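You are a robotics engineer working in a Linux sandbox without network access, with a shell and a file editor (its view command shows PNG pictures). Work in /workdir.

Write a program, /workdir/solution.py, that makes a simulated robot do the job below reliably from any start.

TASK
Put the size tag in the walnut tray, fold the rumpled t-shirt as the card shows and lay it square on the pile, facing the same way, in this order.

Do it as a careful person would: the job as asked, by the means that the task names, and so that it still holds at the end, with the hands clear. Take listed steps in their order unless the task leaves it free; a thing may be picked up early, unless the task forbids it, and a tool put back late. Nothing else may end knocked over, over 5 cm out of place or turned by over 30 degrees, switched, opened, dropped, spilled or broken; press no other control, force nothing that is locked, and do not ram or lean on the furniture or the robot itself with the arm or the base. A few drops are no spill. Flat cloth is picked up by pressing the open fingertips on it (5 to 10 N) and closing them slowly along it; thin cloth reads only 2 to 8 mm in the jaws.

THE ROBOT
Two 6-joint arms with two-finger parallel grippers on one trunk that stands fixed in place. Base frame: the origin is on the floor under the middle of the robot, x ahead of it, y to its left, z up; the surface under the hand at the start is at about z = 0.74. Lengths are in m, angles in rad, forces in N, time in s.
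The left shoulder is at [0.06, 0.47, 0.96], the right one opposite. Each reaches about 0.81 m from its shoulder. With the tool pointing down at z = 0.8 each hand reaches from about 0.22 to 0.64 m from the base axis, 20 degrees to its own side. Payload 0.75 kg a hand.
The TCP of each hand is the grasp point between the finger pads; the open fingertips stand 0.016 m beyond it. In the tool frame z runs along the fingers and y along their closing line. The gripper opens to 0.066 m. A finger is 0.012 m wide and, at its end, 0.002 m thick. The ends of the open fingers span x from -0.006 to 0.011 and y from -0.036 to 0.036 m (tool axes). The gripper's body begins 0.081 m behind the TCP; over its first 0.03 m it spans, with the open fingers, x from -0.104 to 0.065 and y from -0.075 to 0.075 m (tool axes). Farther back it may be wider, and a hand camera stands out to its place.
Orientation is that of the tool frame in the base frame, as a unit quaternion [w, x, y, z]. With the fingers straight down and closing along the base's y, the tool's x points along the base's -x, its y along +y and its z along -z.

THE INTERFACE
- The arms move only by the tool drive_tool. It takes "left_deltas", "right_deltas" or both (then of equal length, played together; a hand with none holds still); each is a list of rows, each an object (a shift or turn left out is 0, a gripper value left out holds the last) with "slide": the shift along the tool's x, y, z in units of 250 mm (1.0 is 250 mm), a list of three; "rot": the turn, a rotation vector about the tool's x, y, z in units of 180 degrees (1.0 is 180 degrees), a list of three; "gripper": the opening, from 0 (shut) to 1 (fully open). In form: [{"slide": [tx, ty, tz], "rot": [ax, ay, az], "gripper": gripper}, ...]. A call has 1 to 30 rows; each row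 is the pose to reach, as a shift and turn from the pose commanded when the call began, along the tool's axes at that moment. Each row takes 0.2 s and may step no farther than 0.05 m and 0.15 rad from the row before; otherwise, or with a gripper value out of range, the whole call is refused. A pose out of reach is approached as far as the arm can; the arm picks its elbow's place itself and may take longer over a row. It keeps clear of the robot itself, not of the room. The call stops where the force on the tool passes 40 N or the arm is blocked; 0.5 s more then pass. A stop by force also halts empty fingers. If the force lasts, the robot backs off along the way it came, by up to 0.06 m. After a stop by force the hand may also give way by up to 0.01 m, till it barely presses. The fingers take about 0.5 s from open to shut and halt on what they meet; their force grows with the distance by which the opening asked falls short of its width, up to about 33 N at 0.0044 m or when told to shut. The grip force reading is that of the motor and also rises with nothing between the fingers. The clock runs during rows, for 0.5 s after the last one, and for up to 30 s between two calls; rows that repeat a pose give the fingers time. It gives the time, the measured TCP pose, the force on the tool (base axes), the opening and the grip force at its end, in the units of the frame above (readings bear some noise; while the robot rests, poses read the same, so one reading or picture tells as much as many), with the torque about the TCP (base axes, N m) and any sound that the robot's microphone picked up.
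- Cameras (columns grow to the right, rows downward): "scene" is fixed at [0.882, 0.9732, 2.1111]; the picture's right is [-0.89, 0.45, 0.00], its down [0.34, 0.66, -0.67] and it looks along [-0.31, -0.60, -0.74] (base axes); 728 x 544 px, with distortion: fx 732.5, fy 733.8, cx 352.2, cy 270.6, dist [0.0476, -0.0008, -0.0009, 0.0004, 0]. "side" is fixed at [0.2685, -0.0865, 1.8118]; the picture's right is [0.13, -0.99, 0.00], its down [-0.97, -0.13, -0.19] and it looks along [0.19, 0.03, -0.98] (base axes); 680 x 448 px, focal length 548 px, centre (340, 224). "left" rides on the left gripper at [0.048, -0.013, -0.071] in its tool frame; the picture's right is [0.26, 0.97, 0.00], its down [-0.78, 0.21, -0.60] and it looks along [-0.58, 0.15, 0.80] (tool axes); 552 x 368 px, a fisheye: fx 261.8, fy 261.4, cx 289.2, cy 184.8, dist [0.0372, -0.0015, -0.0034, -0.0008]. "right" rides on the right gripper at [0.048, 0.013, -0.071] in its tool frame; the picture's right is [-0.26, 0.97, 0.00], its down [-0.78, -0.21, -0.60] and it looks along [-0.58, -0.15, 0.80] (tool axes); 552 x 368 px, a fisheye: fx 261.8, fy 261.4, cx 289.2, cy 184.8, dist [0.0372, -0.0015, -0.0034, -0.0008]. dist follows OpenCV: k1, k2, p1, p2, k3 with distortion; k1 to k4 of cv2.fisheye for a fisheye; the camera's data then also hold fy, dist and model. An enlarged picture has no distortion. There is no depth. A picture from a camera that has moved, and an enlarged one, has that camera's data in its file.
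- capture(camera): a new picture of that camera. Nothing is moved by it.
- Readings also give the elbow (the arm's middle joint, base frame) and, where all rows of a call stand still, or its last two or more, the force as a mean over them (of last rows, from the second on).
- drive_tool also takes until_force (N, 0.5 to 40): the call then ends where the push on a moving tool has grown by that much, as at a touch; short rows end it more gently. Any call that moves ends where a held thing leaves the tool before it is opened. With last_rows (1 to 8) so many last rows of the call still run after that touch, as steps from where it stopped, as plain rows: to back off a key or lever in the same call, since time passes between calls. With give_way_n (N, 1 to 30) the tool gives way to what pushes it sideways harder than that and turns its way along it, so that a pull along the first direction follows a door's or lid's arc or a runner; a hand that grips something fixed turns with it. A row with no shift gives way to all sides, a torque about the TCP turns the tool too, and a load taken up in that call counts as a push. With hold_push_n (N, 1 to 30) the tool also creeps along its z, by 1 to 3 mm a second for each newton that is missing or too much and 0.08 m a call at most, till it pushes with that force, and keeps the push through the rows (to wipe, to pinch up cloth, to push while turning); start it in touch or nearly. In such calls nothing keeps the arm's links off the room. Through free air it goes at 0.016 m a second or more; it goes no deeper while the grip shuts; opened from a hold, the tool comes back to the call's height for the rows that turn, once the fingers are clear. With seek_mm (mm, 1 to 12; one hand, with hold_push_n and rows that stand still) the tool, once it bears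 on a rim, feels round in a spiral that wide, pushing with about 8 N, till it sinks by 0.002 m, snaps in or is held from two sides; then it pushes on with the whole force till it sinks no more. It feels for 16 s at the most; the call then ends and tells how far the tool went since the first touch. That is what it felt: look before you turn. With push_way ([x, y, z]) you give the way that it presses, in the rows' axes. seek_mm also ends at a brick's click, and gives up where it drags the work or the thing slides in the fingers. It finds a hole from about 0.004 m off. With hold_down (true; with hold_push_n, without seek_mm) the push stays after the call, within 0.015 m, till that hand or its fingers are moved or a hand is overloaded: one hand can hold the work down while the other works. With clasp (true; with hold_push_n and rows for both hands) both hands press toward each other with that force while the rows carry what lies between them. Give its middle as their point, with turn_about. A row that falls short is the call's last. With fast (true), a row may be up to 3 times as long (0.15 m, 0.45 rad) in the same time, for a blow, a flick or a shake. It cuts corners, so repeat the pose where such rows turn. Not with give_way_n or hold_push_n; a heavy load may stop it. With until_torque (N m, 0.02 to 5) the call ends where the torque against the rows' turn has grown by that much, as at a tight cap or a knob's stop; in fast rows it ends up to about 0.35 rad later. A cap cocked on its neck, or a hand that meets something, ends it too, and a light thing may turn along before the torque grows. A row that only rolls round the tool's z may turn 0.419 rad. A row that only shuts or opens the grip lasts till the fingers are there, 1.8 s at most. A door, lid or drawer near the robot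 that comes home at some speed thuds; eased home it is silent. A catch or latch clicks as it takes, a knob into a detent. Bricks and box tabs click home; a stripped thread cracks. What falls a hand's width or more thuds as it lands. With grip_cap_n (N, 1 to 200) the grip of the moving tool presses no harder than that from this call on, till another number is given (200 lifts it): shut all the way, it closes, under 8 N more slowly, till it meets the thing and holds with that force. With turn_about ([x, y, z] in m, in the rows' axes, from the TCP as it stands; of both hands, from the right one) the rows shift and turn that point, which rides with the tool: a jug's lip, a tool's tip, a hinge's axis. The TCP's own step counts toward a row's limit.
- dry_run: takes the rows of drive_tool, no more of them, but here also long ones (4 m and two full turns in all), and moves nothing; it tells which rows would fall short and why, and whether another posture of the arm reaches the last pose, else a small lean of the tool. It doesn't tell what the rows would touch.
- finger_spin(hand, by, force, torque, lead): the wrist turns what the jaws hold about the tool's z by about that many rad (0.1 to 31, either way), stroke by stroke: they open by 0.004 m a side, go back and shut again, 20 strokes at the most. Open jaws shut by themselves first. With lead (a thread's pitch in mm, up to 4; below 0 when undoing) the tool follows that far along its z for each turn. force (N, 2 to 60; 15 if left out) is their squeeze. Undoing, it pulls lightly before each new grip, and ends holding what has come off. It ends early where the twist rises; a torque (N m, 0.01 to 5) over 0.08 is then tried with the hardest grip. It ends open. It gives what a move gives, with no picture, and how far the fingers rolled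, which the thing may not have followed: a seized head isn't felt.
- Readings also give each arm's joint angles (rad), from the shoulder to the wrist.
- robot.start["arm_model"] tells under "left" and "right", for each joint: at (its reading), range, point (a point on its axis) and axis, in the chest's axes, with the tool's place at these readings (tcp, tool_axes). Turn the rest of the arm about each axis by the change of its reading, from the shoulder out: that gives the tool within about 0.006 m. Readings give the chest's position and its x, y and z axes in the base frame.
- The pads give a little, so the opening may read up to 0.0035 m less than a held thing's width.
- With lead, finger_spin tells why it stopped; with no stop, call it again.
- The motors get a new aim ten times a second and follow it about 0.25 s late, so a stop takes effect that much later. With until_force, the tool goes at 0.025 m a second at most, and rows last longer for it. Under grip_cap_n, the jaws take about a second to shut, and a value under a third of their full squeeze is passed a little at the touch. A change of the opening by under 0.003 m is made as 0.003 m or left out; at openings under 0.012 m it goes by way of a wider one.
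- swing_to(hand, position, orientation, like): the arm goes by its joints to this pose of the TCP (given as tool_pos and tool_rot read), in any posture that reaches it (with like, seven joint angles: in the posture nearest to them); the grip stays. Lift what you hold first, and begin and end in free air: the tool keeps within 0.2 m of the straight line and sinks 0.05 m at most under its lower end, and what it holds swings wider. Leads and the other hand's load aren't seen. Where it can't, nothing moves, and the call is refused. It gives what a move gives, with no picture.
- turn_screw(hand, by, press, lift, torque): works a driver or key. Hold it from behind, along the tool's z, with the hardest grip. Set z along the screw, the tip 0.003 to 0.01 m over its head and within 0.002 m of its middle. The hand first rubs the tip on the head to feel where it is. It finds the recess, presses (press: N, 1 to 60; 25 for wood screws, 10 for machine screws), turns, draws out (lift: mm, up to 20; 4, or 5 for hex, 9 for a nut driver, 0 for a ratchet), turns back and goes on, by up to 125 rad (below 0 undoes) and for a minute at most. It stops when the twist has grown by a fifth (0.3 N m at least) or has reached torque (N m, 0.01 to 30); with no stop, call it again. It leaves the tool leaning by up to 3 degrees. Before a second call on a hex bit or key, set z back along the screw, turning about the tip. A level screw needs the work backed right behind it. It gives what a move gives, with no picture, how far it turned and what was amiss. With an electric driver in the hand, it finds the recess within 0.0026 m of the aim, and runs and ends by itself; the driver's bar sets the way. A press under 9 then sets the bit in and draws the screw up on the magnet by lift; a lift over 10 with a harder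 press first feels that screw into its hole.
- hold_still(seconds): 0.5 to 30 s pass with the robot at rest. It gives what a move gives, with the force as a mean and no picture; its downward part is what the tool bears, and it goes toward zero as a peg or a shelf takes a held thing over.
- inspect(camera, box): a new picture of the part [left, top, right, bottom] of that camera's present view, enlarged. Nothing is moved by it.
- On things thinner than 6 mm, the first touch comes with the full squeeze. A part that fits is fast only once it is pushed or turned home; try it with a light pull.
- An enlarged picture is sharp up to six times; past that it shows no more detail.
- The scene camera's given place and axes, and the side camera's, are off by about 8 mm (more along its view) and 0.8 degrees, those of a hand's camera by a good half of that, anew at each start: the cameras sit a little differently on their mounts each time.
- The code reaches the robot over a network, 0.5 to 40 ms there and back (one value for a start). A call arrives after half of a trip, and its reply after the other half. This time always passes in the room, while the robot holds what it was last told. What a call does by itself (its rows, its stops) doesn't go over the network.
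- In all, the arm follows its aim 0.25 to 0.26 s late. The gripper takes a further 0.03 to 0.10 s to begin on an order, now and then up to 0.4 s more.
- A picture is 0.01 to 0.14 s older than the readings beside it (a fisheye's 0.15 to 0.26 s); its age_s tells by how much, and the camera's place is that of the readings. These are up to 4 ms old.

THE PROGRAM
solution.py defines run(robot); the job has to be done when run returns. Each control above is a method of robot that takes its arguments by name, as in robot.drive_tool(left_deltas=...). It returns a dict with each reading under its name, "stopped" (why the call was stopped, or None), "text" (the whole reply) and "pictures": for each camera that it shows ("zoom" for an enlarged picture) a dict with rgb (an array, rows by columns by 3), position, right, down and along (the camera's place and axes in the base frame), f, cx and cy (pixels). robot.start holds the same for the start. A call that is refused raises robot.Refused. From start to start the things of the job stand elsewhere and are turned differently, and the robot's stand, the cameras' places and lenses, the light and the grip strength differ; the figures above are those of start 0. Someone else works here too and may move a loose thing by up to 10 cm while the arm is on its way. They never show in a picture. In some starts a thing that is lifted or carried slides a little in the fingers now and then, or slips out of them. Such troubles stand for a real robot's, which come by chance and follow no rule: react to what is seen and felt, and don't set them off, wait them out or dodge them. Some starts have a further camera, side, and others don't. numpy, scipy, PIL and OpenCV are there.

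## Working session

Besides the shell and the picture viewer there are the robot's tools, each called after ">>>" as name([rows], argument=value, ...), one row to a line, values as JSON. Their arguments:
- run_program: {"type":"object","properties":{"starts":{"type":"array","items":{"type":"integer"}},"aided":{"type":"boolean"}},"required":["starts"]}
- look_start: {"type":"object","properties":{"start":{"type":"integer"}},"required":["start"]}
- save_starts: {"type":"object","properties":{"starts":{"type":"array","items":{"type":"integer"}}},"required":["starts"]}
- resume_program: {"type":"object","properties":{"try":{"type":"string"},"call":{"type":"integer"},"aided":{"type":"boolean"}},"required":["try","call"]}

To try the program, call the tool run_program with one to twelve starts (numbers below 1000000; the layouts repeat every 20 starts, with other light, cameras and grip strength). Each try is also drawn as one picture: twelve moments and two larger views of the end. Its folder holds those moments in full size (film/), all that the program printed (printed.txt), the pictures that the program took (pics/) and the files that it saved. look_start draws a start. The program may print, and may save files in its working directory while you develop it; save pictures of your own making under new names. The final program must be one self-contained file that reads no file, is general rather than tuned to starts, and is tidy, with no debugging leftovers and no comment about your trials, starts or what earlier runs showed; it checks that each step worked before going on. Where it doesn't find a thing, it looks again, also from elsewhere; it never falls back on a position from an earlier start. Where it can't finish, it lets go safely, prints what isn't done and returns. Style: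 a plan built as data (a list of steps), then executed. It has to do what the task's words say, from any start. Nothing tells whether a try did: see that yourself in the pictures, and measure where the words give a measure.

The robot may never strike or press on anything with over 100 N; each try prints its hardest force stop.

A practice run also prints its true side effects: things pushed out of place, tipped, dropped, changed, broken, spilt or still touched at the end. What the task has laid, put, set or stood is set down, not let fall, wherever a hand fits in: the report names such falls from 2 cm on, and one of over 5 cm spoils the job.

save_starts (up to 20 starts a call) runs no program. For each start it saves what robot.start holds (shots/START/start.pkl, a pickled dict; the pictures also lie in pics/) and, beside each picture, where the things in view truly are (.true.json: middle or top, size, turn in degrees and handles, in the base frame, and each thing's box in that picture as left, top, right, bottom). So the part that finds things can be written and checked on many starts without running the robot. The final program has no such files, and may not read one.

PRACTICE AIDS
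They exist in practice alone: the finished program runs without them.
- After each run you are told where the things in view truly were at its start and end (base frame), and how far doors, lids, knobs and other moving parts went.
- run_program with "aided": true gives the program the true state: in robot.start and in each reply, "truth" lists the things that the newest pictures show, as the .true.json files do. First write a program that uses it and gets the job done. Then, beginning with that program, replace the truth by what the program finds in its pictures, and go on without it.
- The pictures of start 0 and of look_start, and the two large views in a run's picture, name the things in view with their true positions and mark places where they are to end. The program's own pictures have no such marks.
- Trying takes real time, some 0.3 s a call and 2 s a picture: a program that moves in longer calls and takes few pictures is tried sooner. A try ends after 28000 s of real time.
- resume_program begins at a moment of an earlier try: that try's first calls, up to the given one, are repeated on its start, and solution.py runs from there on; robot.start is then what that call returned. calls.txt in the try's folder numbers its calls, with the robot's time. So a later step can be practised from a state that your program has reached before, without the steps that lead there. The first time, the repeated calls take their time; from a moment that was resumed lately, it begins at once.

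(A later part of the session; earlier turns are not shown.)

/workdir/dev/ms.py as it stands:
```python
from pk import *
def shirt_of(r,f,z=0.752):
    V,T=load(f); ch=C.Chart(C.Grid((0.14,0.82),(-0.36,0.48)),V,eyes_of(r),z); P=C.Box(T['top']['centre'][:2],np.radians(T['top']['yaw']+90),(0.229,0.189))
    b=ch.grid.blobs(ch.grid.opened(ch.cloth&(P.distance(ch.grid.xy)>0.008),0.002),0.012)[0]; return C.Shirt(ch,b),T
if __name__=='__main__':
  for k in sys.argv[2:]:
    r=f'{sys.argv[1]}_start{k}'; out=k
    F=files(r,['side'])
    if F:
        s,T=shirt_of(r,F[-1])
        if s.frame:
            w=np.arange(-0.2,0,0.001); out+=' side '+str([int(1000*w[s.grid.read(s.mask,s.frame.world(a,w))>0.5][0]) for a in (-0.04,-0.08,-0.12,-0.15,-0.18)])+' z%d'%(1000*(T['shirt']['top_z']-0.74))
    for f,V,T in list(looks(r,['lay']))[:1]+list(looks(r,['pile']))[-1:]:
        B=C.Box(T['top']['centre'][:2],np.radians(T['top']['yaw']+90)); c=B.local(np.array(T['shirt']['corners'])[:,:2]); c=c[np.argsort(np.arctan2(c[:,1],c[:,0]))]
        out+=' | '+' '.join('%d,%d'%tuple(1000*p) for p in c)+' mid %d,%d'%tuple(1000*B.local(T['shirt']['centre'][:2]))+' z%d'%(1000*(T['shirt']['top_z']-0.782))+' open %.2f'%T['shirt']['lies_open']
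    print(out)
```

```bash
cd /workdir/dev; python3 ms.py 023 100 102 103 104 105 106 109 114 115 116 117 118; cat ms2.py; cat ../shots/0/*/*.true.json 2>/dev/null | head -c 1500; ls ../shots/0 ../shots/0/pics
```

```text
100 side [-102, -104, -100, -96, -86] z42 | -79,-82 94,-104 104,87 -106,72 mid 10,-5 z44 open 0.29 | -79,-79 87,-98 107,100 -100,90 mid 9,3 z38 open 0.29
102 side [-100, -95, -96, -98, -96] z30 | -88,-110 126,-78 120,78 -98,81 mid 0,-10 z38 open 0.30 | -87,-112 127,-79 120,76 -103,71 mid 0,-12 z37 open 0.30
103 side [-90, -92, -94, -98, -100] z33 | -105,-80 103,-84 109,67 -109,72 mid -7,-6 z35 open 0.25 | -104,-81 103,-86 109,66 -110,70 mid -7,-7 z35 open 0.26
104 side [-89, -96, -97, -98, -97] z37 | -70,-100 121,-68 101,102 -111,77 mid -1,0 z46 open 0.28 | -71,-98 122,-71 101,101 -110,72 mid 0,0 z46 open 0.29
105 side [-99, -103, -105, -109, -103] z35 | -82,-106 81,-101 97,83 -104,85 mid -5,-6 z43 open 0.28 | -81,-108 80,-103 95,82 -103,82 mid -4,-8 z43 open 0.28
106 side [-102, -103, -103, -106, -104] z31 | -116,-107 103,-83 95,82 -105,79 mid -14,-13 z29 open 0.31 | -29,-42 114,-36 64,155 -35,117 mid 34,38 z77 open 0.21
109 side [-99, -103, -105, -107, -104] z34 | -86,-114 119,-76 99,81 -97,84 mid -1,-7 z30 open 0.30 | -84,-116 120,-77 100,80 -98,80 mid 0,-7 z30 open 0.30
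114 side [-97, -102, -105, -104, -103] z30 | -101,-63 114,-72 126,63 -106,73 mid 0,-5 z44 open 0.27 | -100,-64 115,-72 126,65 -106,71 mid 1,-4 z44 open 0.27
115 side [-97, -96, -95, -94, -93] z38 | -86,-113 106,-81 126,69 -105,84 mid 0,-9 z37 open 0.29 | -162,-74 75,-81 78,40 -104,79 mid -55,-23 z51 open 0.24
116 side [-94, -94, -95, -94, -94] z28 | -101,-84 102,-79 106,73 -109,79 mid -8,-7 z46 open 0.28 | -101,-87 103,-79 105,73 -112,75 mid -8,-9 z44 open 0.27
117 side [-98, -97, -97, -98, -99] z27 | -103,-79 96,-82 88,81 -112,78 mid -14,-5 z44 open 0.26 | -115,-64 95,-83 87,84 -111,77 mid -14,-5 z43 open 0.25
118 side [-96, -95, -93, -90, -80] z34 | -95,-117 112,-84 123,75 -102,73 mid 2,-17 z39 open 0.32 | -110,-111 97,-91 105,68 -95,66 mid -2,-22 z42 open 0.29
from pk import *
for k in sys.argv[2:]:
    r=f'{sys.argv[1]}_start{k}'; out=k
    for f,V,T in list(looks(r,['lay']))[:1]:
        B=C.Box(T['top']['centre'][:2],np.radians(T['top']['yaw']+90)); oc=np.array(T['shirt']['own_corners']); c=B.local(oc[:,:2])
        out+=' own '+'  '.join('%4d,%4d,z%2d'%(*(1000*p),1000*(z-0.782)) for p,z in zip(c,oc[:,2]))
        oc=np.array(T['shirt']['corners']); c=B.local(oc[:,:2]); o=np.argsort(np.arctan2(c[:,1],c[:,0]))
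        out+=' | '+' '.join('%4d,%4d,z%2d'%(*(1000*p),1000*(z-0.782)) for p,z in zip(c[o],oc[o,2]))+' top %d'%(1000*(T['shirt']['top_z']-0.782))
    print(out)
{"time_s": 0.0, "things": [{"name": "size tag", "centre": [0.476, -0.416, 0.791], "size": [0.09, 0.04, 0.018], "yaw": -61.0, "tilt": 0, "foot_top_z": [0.782, 0.8], "box": [-7, 112, 25, 145]}, {"name": "walnut tray", "top": [0.371, 0.249, 0.745], "size": [0.114, 0.114], "yaw": -74.0}, {"name": "rumpled green t-shirt", "centre": [0.363, 0.039, 0.773], "corners": [[0.259, 0.096, 0.751], [0.336, -0.075, 0.752], [0.444, 0.029, 0.81], [0.415, 0.139, 0.745]], "top_z": 0.843, "own_corners": [[0.317, -0.043, 0.742], [0.282, 0.13, 0.745], [0.353, 0.107, 0.741], [0.368, 0.018, 0.741]], "lies_open": 0.18, "neck": [0.375, 0.106, 0.742], "box": [150, 45, 302, 184]}, {"name": "folded green t-shirt", "centre": [0.501, -0.411, 0.771], "size": [0.189, 0.229, 0.021], "yaw": -66.0, "tilt": 0, "foot_top_z": [0.761, 0.782], "box": [-17, 68, 50, 148]}, {"name": "folded green t-shirt", "centre": [0.508, -0.404, 0.75], "size": [0.189, 0.229, 0.021], "yaw": -68.0, "tilt": 0, "foot_top_z": [0.738, 0.762], "box": [13, 68, 59, 137]}, {"name": "walnut tray", "centre": [0.371, 0.249, 0.751], "size": [0.13, 0.13, 0.022], "yaw": -74.0, "tilt": 0, "foot_top_z": [0.74, 0.762], "box": [312, 112, 402, 191]}]}{"time_s": 0.0, "things": [{"name": "size tag", "centre": [0.476, -0.416, 0.791], "size": [0.09, 0.04, 0.018], "yaw": -61.0, "tilt": 0, "foot_top_z": [0.782, 0.8], "box": [103, 132, 155, 189]}, {"name": "walnut tray", "top": [0.371, 0.249, 0.745], "size": [0.114, 0.114], "yaw": -74.0}, {"name": "rumpled gree../shots/0:
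pics
start.pkl

../shots/0/pics:
000_left.json
000_left.png
000_left.true.json
000_right.json
000_right.png
000_right.true.json
000_scene.json
000_scene.png
000_scene.true.json
000_side.json
000_side.png
000_side.true.json
```

```bash
cd /workdir/dev; python3 dig.py 023 spread,hem,side,lay 100 102 103 104 105 106 109 114 115 116 117 118
```

```text
023_start100 
 spread@104 shirt .16 .03 None None v05_spread T top .823 p2.5/3.2 d2.5/3.0 shirt .94 .05 .317 -.070 -167.0 -.363 .277 .001 -11 -6 -10 -33 -88 v06_spread T top .77 OK 
 hem@132 p2.5/2.5 d2.5/2.5 shirt .89 .09 .327 -.003 -178.5 -.195 -.028 .001 8 26 24 22 21 v07_hem T top .778 OK 
 side@156 seam -.1 -.034 -.180 p3.5/8.3 p3.7 p6.5 d3.5/7.7 shirt .93 .04 .357 .038 -81.6 -.202 -.056 .005 5 27 25 24 20 v08_side T top .782 OK 
 lay@236 shirt .95 .04 .357 .040 -82.1 -.201 -.053 .005 6 29 24 22 19 v11_lay T top .782 pile .425 -.119 -15.5 .211 .18 .521 -.147 -15.6 .96 v11_lay T .428 -.121 .771 -106.0 .437 -.128 .75 -106.0 seam .083 -.034 -.186 p4.0/6.5 d3.5/5.0 laid .94 .07 .527 -.141 -16.6 narrow .005 .010 -1.043 .030 v12_lay T top .827 FAIL 
 lay@275 seam .083 -.034 -.186 p3.5/2.2 p0.0/0.0 p0.0/0.0 d0.0/0.0 laid .93 .03 .523 -.147 -19.0 narrow .002 .007 -3.377 .042 v13_lay T top .82 FAIL
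023_start102 
 spread@87 shirt .17 .10 None None v04_spread T top .843 p2.2/6.1 d2.1/3.2 shirt .95 .04 .363 .030 -177.1 -.310 -.016 .002 -2 -2 -10 -21 -33 v05_spread T top .778 OK 
 hem@130 p3.7/3.4 d3.6/3.4 shirt .95 .05 .337 .048 179.8 -.195 -.004 .002 28 32 27 25 21 v06_hem T top .769 OK 
 side@153 seam -.1 -.034 -.179 p6.9/5.0 d6.5/4.0 shirt .94 .04 .358 .028 -86.0 -.198 -.019 .001 17 33 30 28 27 v07_side T top .77 OK 
 lay@209 shirt .95 .04 .357 .029 -86.9 -.197 -.031 .002 19 31 28 27 24 v10_lay T top .77 pile .395 -.111 -9.6 .21 .182 .494 -.128 -8.3 .96 v10_lay T .395 -.118 .771 -99.0 .403 -.128 .75 -100.0 seam .083 -.034 -.181 p6.1/6.3 d4.6/5.1 laid .95 .02 .494 -.121 -8.2 narrow -.002 .006 .107 .026 v11_lay T top .821 OK
023_start103 
 spread@101 shirt .25 .16 None None v05_spread T top .843 <STOPPED drive_tool 114.4 stopped in row 1 (right hand): the force on the tool passed its limit at 44 N (the readings are> p3.1/2.6 d2.9/2.4 shirt .93 .06 .309 -.002 -169.4 -.372 .145 .002 -10 -5 -12 -23 -46 v06_spread T top .775 OK 
 hem@131 p2.2/1.7 <STOPPED drive_tool 144.3 stopped in row 4 (left hand): the held thing left the tool; the commanded pose is now the measu> d!1.0/1.7 shirt .92 .06 .322 -.01 -163.9 -.357 .444 .002 -10 -5 -18 -32 -52 v07_hem T top .781 FAIL 
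 spread@156 p4.1/3.4 d3.6/2.6 shirt .95 .06 .186 .064 179.5 -.420 -.006 .002 -10 -13 -14 -26 -34 v08_spread T top .767 OK 
 hem@187 p2.4/3.1 d2.4/2.4 shirt .94 .04 .339 .062 179.3 -.196 -.011 .002 19 18 7 3 -2 v09_hem T top .78 OK 
 side@210 seam -.1 -.034 -.176 p5.3/6.0 d4.8/4.3 shirt .93 .03 .350 .009 -89.5 -.201 -.021 .004 -17 28 19 15 13 v10_side T top .773 OK 
 lay@282 shirt .94 .04 .349 .009 -89.5 -.201 -.027 .003 -18 10 19 15 11 v14_lay T top .773 pile .387 -.120 -17.8 .213 .183 .482 -.150 -16.3 .96 v14_lay T .392 -.117 .771 -106.0 .404 -.124 .75 -106.0 seam .083 -.034 -.186 p4.3/6.5 d3.6/5.3 laid .89 .09 .476 -.150 -19.2 narrow -.006 .004 -2.899 .014 v15_lay T top .818 OK
023_start104 
 spread@100 shirt .48 .98 None None v05_spread T top .843 p2.7/3.6 d2.4/2.9 shirt .94 .06 .357 -.061 -168.8 -.369 .130 .002 -9 -4 -10 -23 -47 v06_spread T top .773 FAIL 
 spread@132 p4.4/2.6 d3.7/2.3 shirt .93 .03 .282 .004 177.2 -.421 -.039 .002 -8 -22 -40 -53 -56 v07_spread T top .771 OK 
 hem@161 p2.3/3.7 d2.2/3.1 shirt .89 .05 .378 -.013 -175.5 -.197 -.042 .001 30 31 20 16 13 v08_hem T top .776 OK 
 side@184 seam -.1 -.034 -.175 p4.5/6.0 d3.6/5.6 shirt .91 .04 .382 .014 -90.9 -.202 -.046 .003 9 22 13 9 4 v09_side T top .777 OK 
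 lay@254 shirt .93 .04 .378 .014 -92.3 -.203 -.074 .002 0 15 1 7 2 v14_lay T top .777 pile .483 -.105 -18.8 .211 .185 .578 -.135 -15.9 .96 v14_lay T .488 -.114 .771 -107.0 .497 -.119 .75 -109.0 seam .083 -.034 -.190 p7.3/7.4 d5.0/6.3 laid .91 .13 .587 -.124 -14.8 narrow .005 .010 1.061 .022 v15_lay T top .829 OK
023_start105 
 spread@96 shirt .54 .89 None None v05_spread T top .843 p2.4/4.8 d2.4/3.6 shirt .93 .02 .344 -.076 -166.3 -.343 .175 .002 -9 -8 -24 -31 -40 v06_spread T top .771 OK 
 hem@133 p1.6/1.6 d1.6/1.2 shirt .95 .07 .326 .013 177.3 -.202 -.062 .001 -2 18 9 4 -3 v07_hem T top .775 OK 
 side@153 seam -.1 -.034 -.178 p6.4/6.8 d4.8/5.6 shirt .95 .04 .352 .027 -90.5 -.205 -.099 .003 1 10 5 3 -3 v08_side T top .775 OK 
 lay@234 shirt .95 .04 .352 .028 -91.0 -.204 -.103 .003 4 10 5 1 -4 v12_lay T top .775 pile .389 -.116 -18.1 .208 .177 .483 -.147 -17.9 .96 v12_lay T .393 -.121 .771 -108.0 .404 -.128 .75 -108.0 seam .083 -.034 -.192 p4.8/5.6 d3.6/5.6 laid .92 .03 .483 -.150 -21.6 narrow .001 .005 -3.719 .023 v13_lay T top .826 OK
023_start106 
 spread@107 shirt .19 .09 None None v05_spread T top .843 p2.7/3.5 d2.3/3.1 shirt .93 .04 .278 -.061 -169.9 -.362 .199 .002 -9 -7 -17 -38 -50 v06_spread T top .771 OK 
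 hem@133 p2.3/2.7 d2.3/2.7 shirt .94 .04 .332 -.005 -176.0 -.200 -.033 .001 23 24 20 19 15 v07_hem T top .777 OK 
 side@156 seam -.1 -.034 -.180 p5.1/6.2 d4.7/5.5 shirt .93 .05 .365 .029 -87.4 -.206 -.065 .003 26 26 12 6 -7 v08_side T top .771 OK 
 lay@214 shirt .94 .05 .363 .031 -88.1 -.205 -.082 .002 29 23 14 6 -6 v11_lay T top .771 pile .417 -.112 -16.1 .21 .183 .513 -.140 -14.9 .96 v11_lay T .423 -.117 .771 -105.0 .432 -.124 .75 -105.0 seam .083 -.034 -.191 p3.1/4.3 p7.0 d3.5/3.5 laid .94 .07 .508 -.143 -20.5 narrow -.004 .007 -5.584 .032 v12_lay T top .811 FAIL 
 lay@260 seam .083 -.034 -.191 p1.6/4.3 p0.0 p0.0 d0.0/3.9 laid .68 .13 .518 -.140 -3.7 -.196 .018 .004 -3 34 25 21 16 .007 -.020 11.252 .067 v13_lay T top .862 FAIL
023_start109 
 spread@82 shirt .14 .04 None None v04_spread T top .843 p2.6/2.9 d2.3/2.9 shirt .94 .03 .358 -.046 -170.4 -.368 .224 .001 -9 -6 -12 -24 -40 v05_spread T top .77 OK 
 hem@111 p2.6/3.2 d2.6/3.2 shirt .94 .04 .372 -.003 -178.0 -.199 -.019 .002 14 27 24 20 15 v06_hem T top .775 OK 
 side@134 seam -.1 -.034 -.180 p6.1/7.0 d4.6/6.4 shirt .93 .04 .387 .016 -89.3 -.201 -.048 .003 3 14 -1 -3 -2 v07_side T top .774 OK 
 lay@207 shirt .94 .05 .385 .017 -90.2 -.201 -.053 .002 9 15 1 -1 -3 v13_lay T top .774 pile .492 -.123 -26.0 .21 .181 .581 -.166 -25.3 .96 v13_lay T .496 -.124 .771 -115.0 .507 -.13 .75 -116.0 seam .083 -.034 -.186 p4.3/6.1 d3.8/5.2 laid .92 .06 .589 -.158 -24.4 narrow .004 .009 .857 .027 v14_lay T top .813 OK
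023_start114 
 spread@102 shirt .50 .97 None None v05_spread T top .843 p3.2/3.8 d2.6/3.5 shirt .87 .11 .334 -.043 -165.5 -.355 .183 .001 -10 -6 -49 -58 -72 v06_spread T top .772 FAIL 
 spread@137 p2.9/3.8 d2.9/3.5 shirt .86 .13 .238 .073 172.7 -.395 -.031 .001 -21 -21 -19 -22 -31 v07_spread T top .772 OK 
 hem@168 p2.6/3.8 d1.9/3.8 shirt .91 .04 .310 .032 -178.5 -.217 -.044 .001 -2 4 -5 -15 -28 v08_hem T top .78 FAIL 
 spread@190 p3.5/3.5 d2.6/2.9 shirt .94 .04 .252 .035 -176.7 -.409 .040 .015 -6 -1 -9 -21 -35 v09_spread T top .772 FAIL 
 spread@217 p4.8/3.2 <STOPPED drive_tool 230.3 stopped in row 4 (right hand): the held thing left the tool; the commanded pose is now the meas> d!4.2/1.0 shirt .84 .33 .218 .063 177.5 -.399 -.135 .005 -18 -27 -24 -25 -26 v10_spread T top .784 FAIL 
 spread@241 p6.4/3.8 d4.5/2.2 shirt .85 .16 .230 .032 -174.7 -.407 -.050 .001 -47 -48 -34 -35 -39 v11_spread T top .776 FAIL 
 spread@273 p6.4/2.9 d4.8/2.2 shirt .60 .20 None None v12_spread T top .771 PRINT After trying to spread the shirt the shirt s print doesn t show. FAIL 
 hem@300 PRINT Trying to fold the hem to the collar the shirt s print doesn t show. shirt .31 .32 None None v13_hem T top .771 FAIL 
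 spread@303 p3.5/5.1 <STOPPED drive_tool 324.3 stopped in row 2 (right hand): the force on the tool passed its limit at 40 N (the readings are> d!3.5/3.2 shirt .24 .11 None None v14_spread T top .789 PRINT After trying to spread the shirt the shirt s print doesn t show. FAIL 
 hem@335 PRINT Trying to fold the hem to the collar the shirt s print doesn t show. shirt .27 .21 None None v15_hem T top .789 FAIL 
 side@339 PRINT Trying to fold one side and sleeve in the shirt s print doesn t show. shirt .45 .86 None None v16_side T top .789 FAIL 
 spread@343 p4.2/3.5 <STOPPED drive_tool 358.9 stopped in row 3 (right hand): the force on the tool passed its limit at 40 N (the readings are> d!3.2/3.2 shirt .95 .06 .281 .046 -179.5 -.398 .003 .002 -13 -20 -25 -31 -37 v17_spread T top .769 OK 
 hem@368 p3.2/2.2 d2.9/1.9 shirt .90 .06 .338 .041 -177.1 -.193 .052 .000 12 18 14 11 6 v18_hem T top .775 OK 
 side@391 seam -.1 -.034 -.182 p5.8/5.1 d5.4/3.2 shirt .95 .04 .355 .026 -88.3 -.197 .003 .001 12 27 27 26 24 v19_side T top .77 OK 
 lay@444 shirt .95 .05 .354 .027 -88.7 -.197 .006 .002 12 28 27 26 24 v22_lay T top .77 pile .438 -.126 -17.3 .211 .178 .532 -.157 -17.3 .96 v22_lay T .441 -.126 .771 -107.0 .452 -.134 .75 -107.0 seam .083 -.034 -.178 p4.2/7.4 d3.5/5.1 laid .90 .19 .536 -.147 -18.3 narrow .001 .013 -1.077 .022 v23_lay T top .827 OK
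023_start115 
 spread@134 shirt .48 .99 None None v07_spread T top .843 p2.0/5.8 d2.0/5.2 shirt .93 .10 .260 .007 -170.9 -.359 .053 .001 -10 -5 -7 -16 -38 v08_spread T top .775 OK 
 hem@172 p2.9/2.9 d2.6/2.9 shirt .94 .05 .327 .064 -179.4 -.203 -.037 .002 22 23 20 16 12 v09_hem T top .776 OK 
 side@194 seam -.1 -.034 -.181 p3.5/6.4 p4.6 d4.3/3.5 shirt .94 .03 .352 .025 -88.6 -.204 -.030 .003 10 34 32 28 25 v10_side T top .778 OK 
 lay@279 shirt .95 .02 .351 .026 -89.2 -.203 -.036 .003 4 14 27 23 19 v14_lay T top .778 pile .385 -.108 -20.3 .211 .185 .480 -.142 -18.2 .96 v14_lay T .387 -.113 .771 -109.0 .397 -.12 .75 -108.0 seam .083 -.034 -.186 p3.5/5.8 p4.6 d4.3/4.6 laid .94 .03 .479 -.143 -20.4 narrow . .004 -2.179 .033 v15_lay T top .82 FAIL 
 lay@324 seam .083 -.034 -.186 p3.8/2.9 p3.2/2.0 p4.6/2.0 d3.5/2.0 laid .85 .19 .461 -.149 -28.3 -.212 .162 .006 28 26 -4 -17 -27 -.014 .008 -10.140 .041 v16_lay T top .834 FAIL
023_start116 
 spread@108 shirt .15 .02 None None v05_spread T top .843 p4.0/3.4 d3.4/3.1 shirt .94 .04 .290 -.083 -167.3 -.356 .211 .002 -11 -5 -16 -28 -51 v06_spread T top .772 OK 
 hem@147 p3.6/2.3 d3.4/2.2 shirt .95 .06 .334 .012 176.4 -.201 -.008 .001 17 16 9 6 2 v07_hem T top .781 OK 
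 side@171 seam -.1 -.034 -.181 p5.5/6.0 d4.2/5.4 shirt .94 .04 .358 .015 -88.8 -.204 -.056 .002 8 16 10 6 -1 v08_side T top .768 OK 
 lay@231 shirt .94 .03 .357 .016 -89.7 -.205 -.075 .003 8 16 9 4 -3 v11_lay T top .768 pile .438 -.128 -16.0 .208 .177 .533 -.156 -15.8 .96 v11_lay T .433 -.131 .771 -106.0 .442 -.138 .75 -106.0 seam .083 -.034 -.190 p5.0/6.2 d4.0/5.4 laid .91 .11 .529 -.157 -19.6 narrow -.003 .005 -3.716 .026 v12_lay T top .829 OK
023_start117 
 spread@92 shirt .12 .01 None None v05_spread T top .843 p2.6/3.3 d2.2/3.0 shirt .94 .03 .332 -.087 -165.3 -.357 .218 .001 -10 -5 -24 -41 -73 v06_spread T top .773 FAIL 
 spread@127 p3.0/3.0 d3.0/2.6 shirt .93 .04 .241 .011 -179.9 -.412 -.022 .002 -4 -10 -16 -22 -31 v07_spread T top .766 OK 
 hem@156 p3.0/3.7 d3.0/3.3 shirt .95 .05 .335 -.001 179.2 -.208 -.048 .001 9 2 -6 -7 -10 v08_hem T top .77 OK 
 side@179 seam -.1 -.034 -.184 p4.4/5.2 d4.1/4.4 shirt .94 .05 .362 .025 -87.8 -.207 -.078 .005 7 2 -3 -10 -14 v09_side T top .767 OK 
 lay@256 shirt .95 .04 .361 .025 -88.4 -.207 -.080 .005 8 2 -4 -11 -15 v13_lay T top .767 pile .390 -.115 -18.1 .212 .179 .485 -.145 -17.6 .96 v13_lay T .395 -.114 .771 -108.0 .406 -.121 .75 -109.0 seam .083 -.034 -.195 p4.8/5.9 d4.1/5.6 laid .89 .10 .477 -.147 -21.9 narrow -.006 .005 -4.342 .022 v14_lay T top .827 OK
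023_start118 
 spread@103 shirt .38 .43 None None v05_spread T top .843 p3.5/3.5 d3.1/2.7 shirt .94 .07 .327 -.057 -169.9 -.35 .193 .004 -6 -2 -10 -23 -55 v06_spread T top .771 OK 
 hem@137 p2.3/3.1 d2.0/2.3 shirt .94 .06 .322 .011 177.3 -.206 -.058 .002 8 14 -2 -12 -23 v07_hem T top .77 OK 
 side@160 seam -.1 -.034 -.180 p3.9/6.6 p3.9 p6.6 d3.9/6.2 shirt .92 .04 .352 .036 -80.4 -.208 -.128 .006 5 26 14 9 5 v08_side T top .773 FAIL 
 spread@213 p3.5/4.3 d3.1/3.5 shirt .88 .09 .262 -.013 -178.0 -.280 .293 .004 2 15 2 -18 -37 v09_spread T top .777 FAIL 
 spread@251 p3.5/3.9 d3.1/3.5 shirt .91 .05 .256 -.009 -176.7 -.297 .302 .024 -4 0 -1 -19 -45 v10_spread T top .774 FAIL 
 spread@282 p3.5/2.7 d3.1/2.3 shirt .95 .06 .233 -.012 179.4 -.421 -.103 .006 -10 -22 -25 -37 -46 v11_spread T top .771 FAIL 
 spread@313 p3.9/3.5 d3.5/2.7 shirt .94 .07 .216 .001 176.0 -.423 -.029 .003 -11 -47 -53 -56 -59 v12_spread T top .768 OK 
 hem@348 p2.3/0.0 p3.1 d2.3/3.1 shirt .90 .09 .335 -.006 179.7 -.199 -.018 .006 20 21 15 13 9 v13_hem T top .775 OK 
 side@377 seam -.1 -.034 -.181 p2.7/6.2 p3.9 p4.3 d3.9/5.1 shirt .92 .04 .360 .037 -79.3 -.198 .006 .005 19 22 19 15 16 v14_side T top .774 OK 
 lay@476 shirt .93 .05 .358 .040 -80.7 -.197 -.013 .004 24 25 20 16 12 v20_lay T top .774 pile .500 -.140 -32.6 .211 .182 .584 -.192 -31.9 .96 v20_lay T .504 -.141 .771 -123.0 .512 -.149 .75 -123.0 seam .083 -.034 -.178 p3.1/5.9 p3.5 p6.6 d3.5/4.7 laid .93 .03 .582 -.189 -36.0 narrow -.003 .009 -4.124 .049 v21_lay T top .822 FAIL 
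 lay@536 seam .083 -.034 -.178 p3.9/4.7 p3.5 p4.7 d4.3/4.3 laid .92 .05 .579 -.192 -40.1 narrow -.003 .013 -8.222 .020 v22_lay T top .826 FAIL
```

```bash
cd /workdir/dev; cat pk.py; python3 pk.py 023 'lay' 100 102 103 104 105 106 109 114 115 116 117 118; python3 ms2.py 023 100 102 103 104 105 106 109 114 115 116 117 118
```

```text
"""packets on the pile, in the top shirt's true frame, with its 18 x 22 outline"""
from sh2 import *
def looks(r,which):
    for f in files(r,which):
        V,T=load(f)
        if 'shirt' in T and 'top' in T and np.linalg.norm(np.subtract(T['shirt']['centre'],T['top']['centre'])[:2])<0.09: yield f,V,T
def picture(r,V,T,cell=0.00095,z=0.80):
    B=C.Box(T['top']['centre'][:2],np.radians(T['top']['yaw']+90),(0.229,0.189)); g=C.Grid((-0.16,0.16),(-0.15,0.15),cell); g.xy=B.world(g.xy[...,0],g.xy[...,1])
    V=sorted(V,key=lambda v:-g.sample(v,v.rgb,z,eyes_of(r)[v.hand].field)[1][40:-40,40:-40].mean())[:1]
    im=np.ascontiguousarray(bright(flip(rgb_of(g,V,eyes_of(r),z)))); H,W=im.shape[:2]
    for a in (-0.11,0.11):
        for c in (-0.09,0,0.09): cv2.drawMarker(im,(int(W/2-c/cell),int(H/2-a/cell)),(255,60,60),0,9,1)
    return im,B
if __name__=='__main__':
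    ims=[];lab=[]
    for k in sys.argv[3:]:
        r=f'{sys.argv[1]}_start{k}'
        for w in sys.argv[2].split(','):
            L=list(looks(r,[w.rstrip('$')]))
            if not L: continue
            f,V,T=L[-1 if w.endswith('$') else 0]; im,B=picture(r,V,T); ims.append(im); n=B.local(T['shirt']['neck'][:2])
            lab.append(f"{k} {os.path.basename(f)[1:-4]} z{T['shirt']['top_z']} n{n[0]*1000:.0f},{n[1]*1000:.0f}")
    montage(ims,4,'/workdir/v/a.png',lab)
100 own  109,   6,z 4    93, -40,z 1    28,   4,z 1    31, -45,z17 |  -79, -82,z27   94,-104,z10  104,  87,z22 -106,  72,z18 top 44
102 own  110,  -3,z 4    87, -21,z 2    11,   3,z 1    11, -59,z13 |  -88,-110,z15  126, -78,z-2  120,  78,z-9  -98,  81,z22 top 38
103 own  100,   0,z 1    89,  -4,z 1     7, -23,z 1    12, -51,z 8 | -105, -80,z22  103, -84,z 0  109,  67,z11 -109,  72,z13 top 35
104 own   98,  22,z 1   104, -11,z 1     7,   9,z 1    27, -36,z21 |  -70,-100,z33  121, -68,z-1  101, 102,z-2 -111,  77,z 9 top 46
105 own   81, -13,z 3    79, -53,z 1     1,  23,z 1    28, -52,z14 |  -82,-106,z21   81,-101,z19   97,  83,z13 -104,  85,z 9 top 43
106 own   84, -14,z 1    75, -36,z 1   -34,  -1,z 1    17, -50,z10 | -116,-107,z 5  103, -83,z 1   95,  82,z22 -105,  79,z11 top 29
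109 own   88,  -1,z 1    98, -59,z 1     6,   0,z 3    24, -44,z 8 |  -86,-114,z13  119, -76,z-3   99,  81,z13  -97,  84,z15 top 30
114 own  106,  -7,z 2    88,  11,z 1    14,  22,z 1    17, -40,z16 | -101, -63,z31  114, -72,z-6  126,  63,z-4 -106,  73,z12 top 44
115 own  102,   6,z 4    86, -21,z 1    -2,   9,z 0     7, -52,z16 |  -86,-113,z10  106, -81,z 0  126,  69,z 4 -105,  84,z12 top 37
116 own   96,   5,z 7    80, -18,z 1    14,  -2,z 0    15, -48,z 9 | -101, -84,z29  102, -79,z 8  106,  73,z11 -109,  79,z15 top 46
117 own   79,   0,z 3    79,  -9,z 1     3,   0,z 0    10, -55,z 9 | -103, -79,z25   96, -82,z11   88,  81,z11 -112,  78,z17 top 44
118 own  111,  18,z10    67, -31,z 1   -10, -68,z 0    27, -38,z 3 |  -95,-117,z-26  112, -84,z-10  123,  75,z 4 -102,  73,z17 top 39
```

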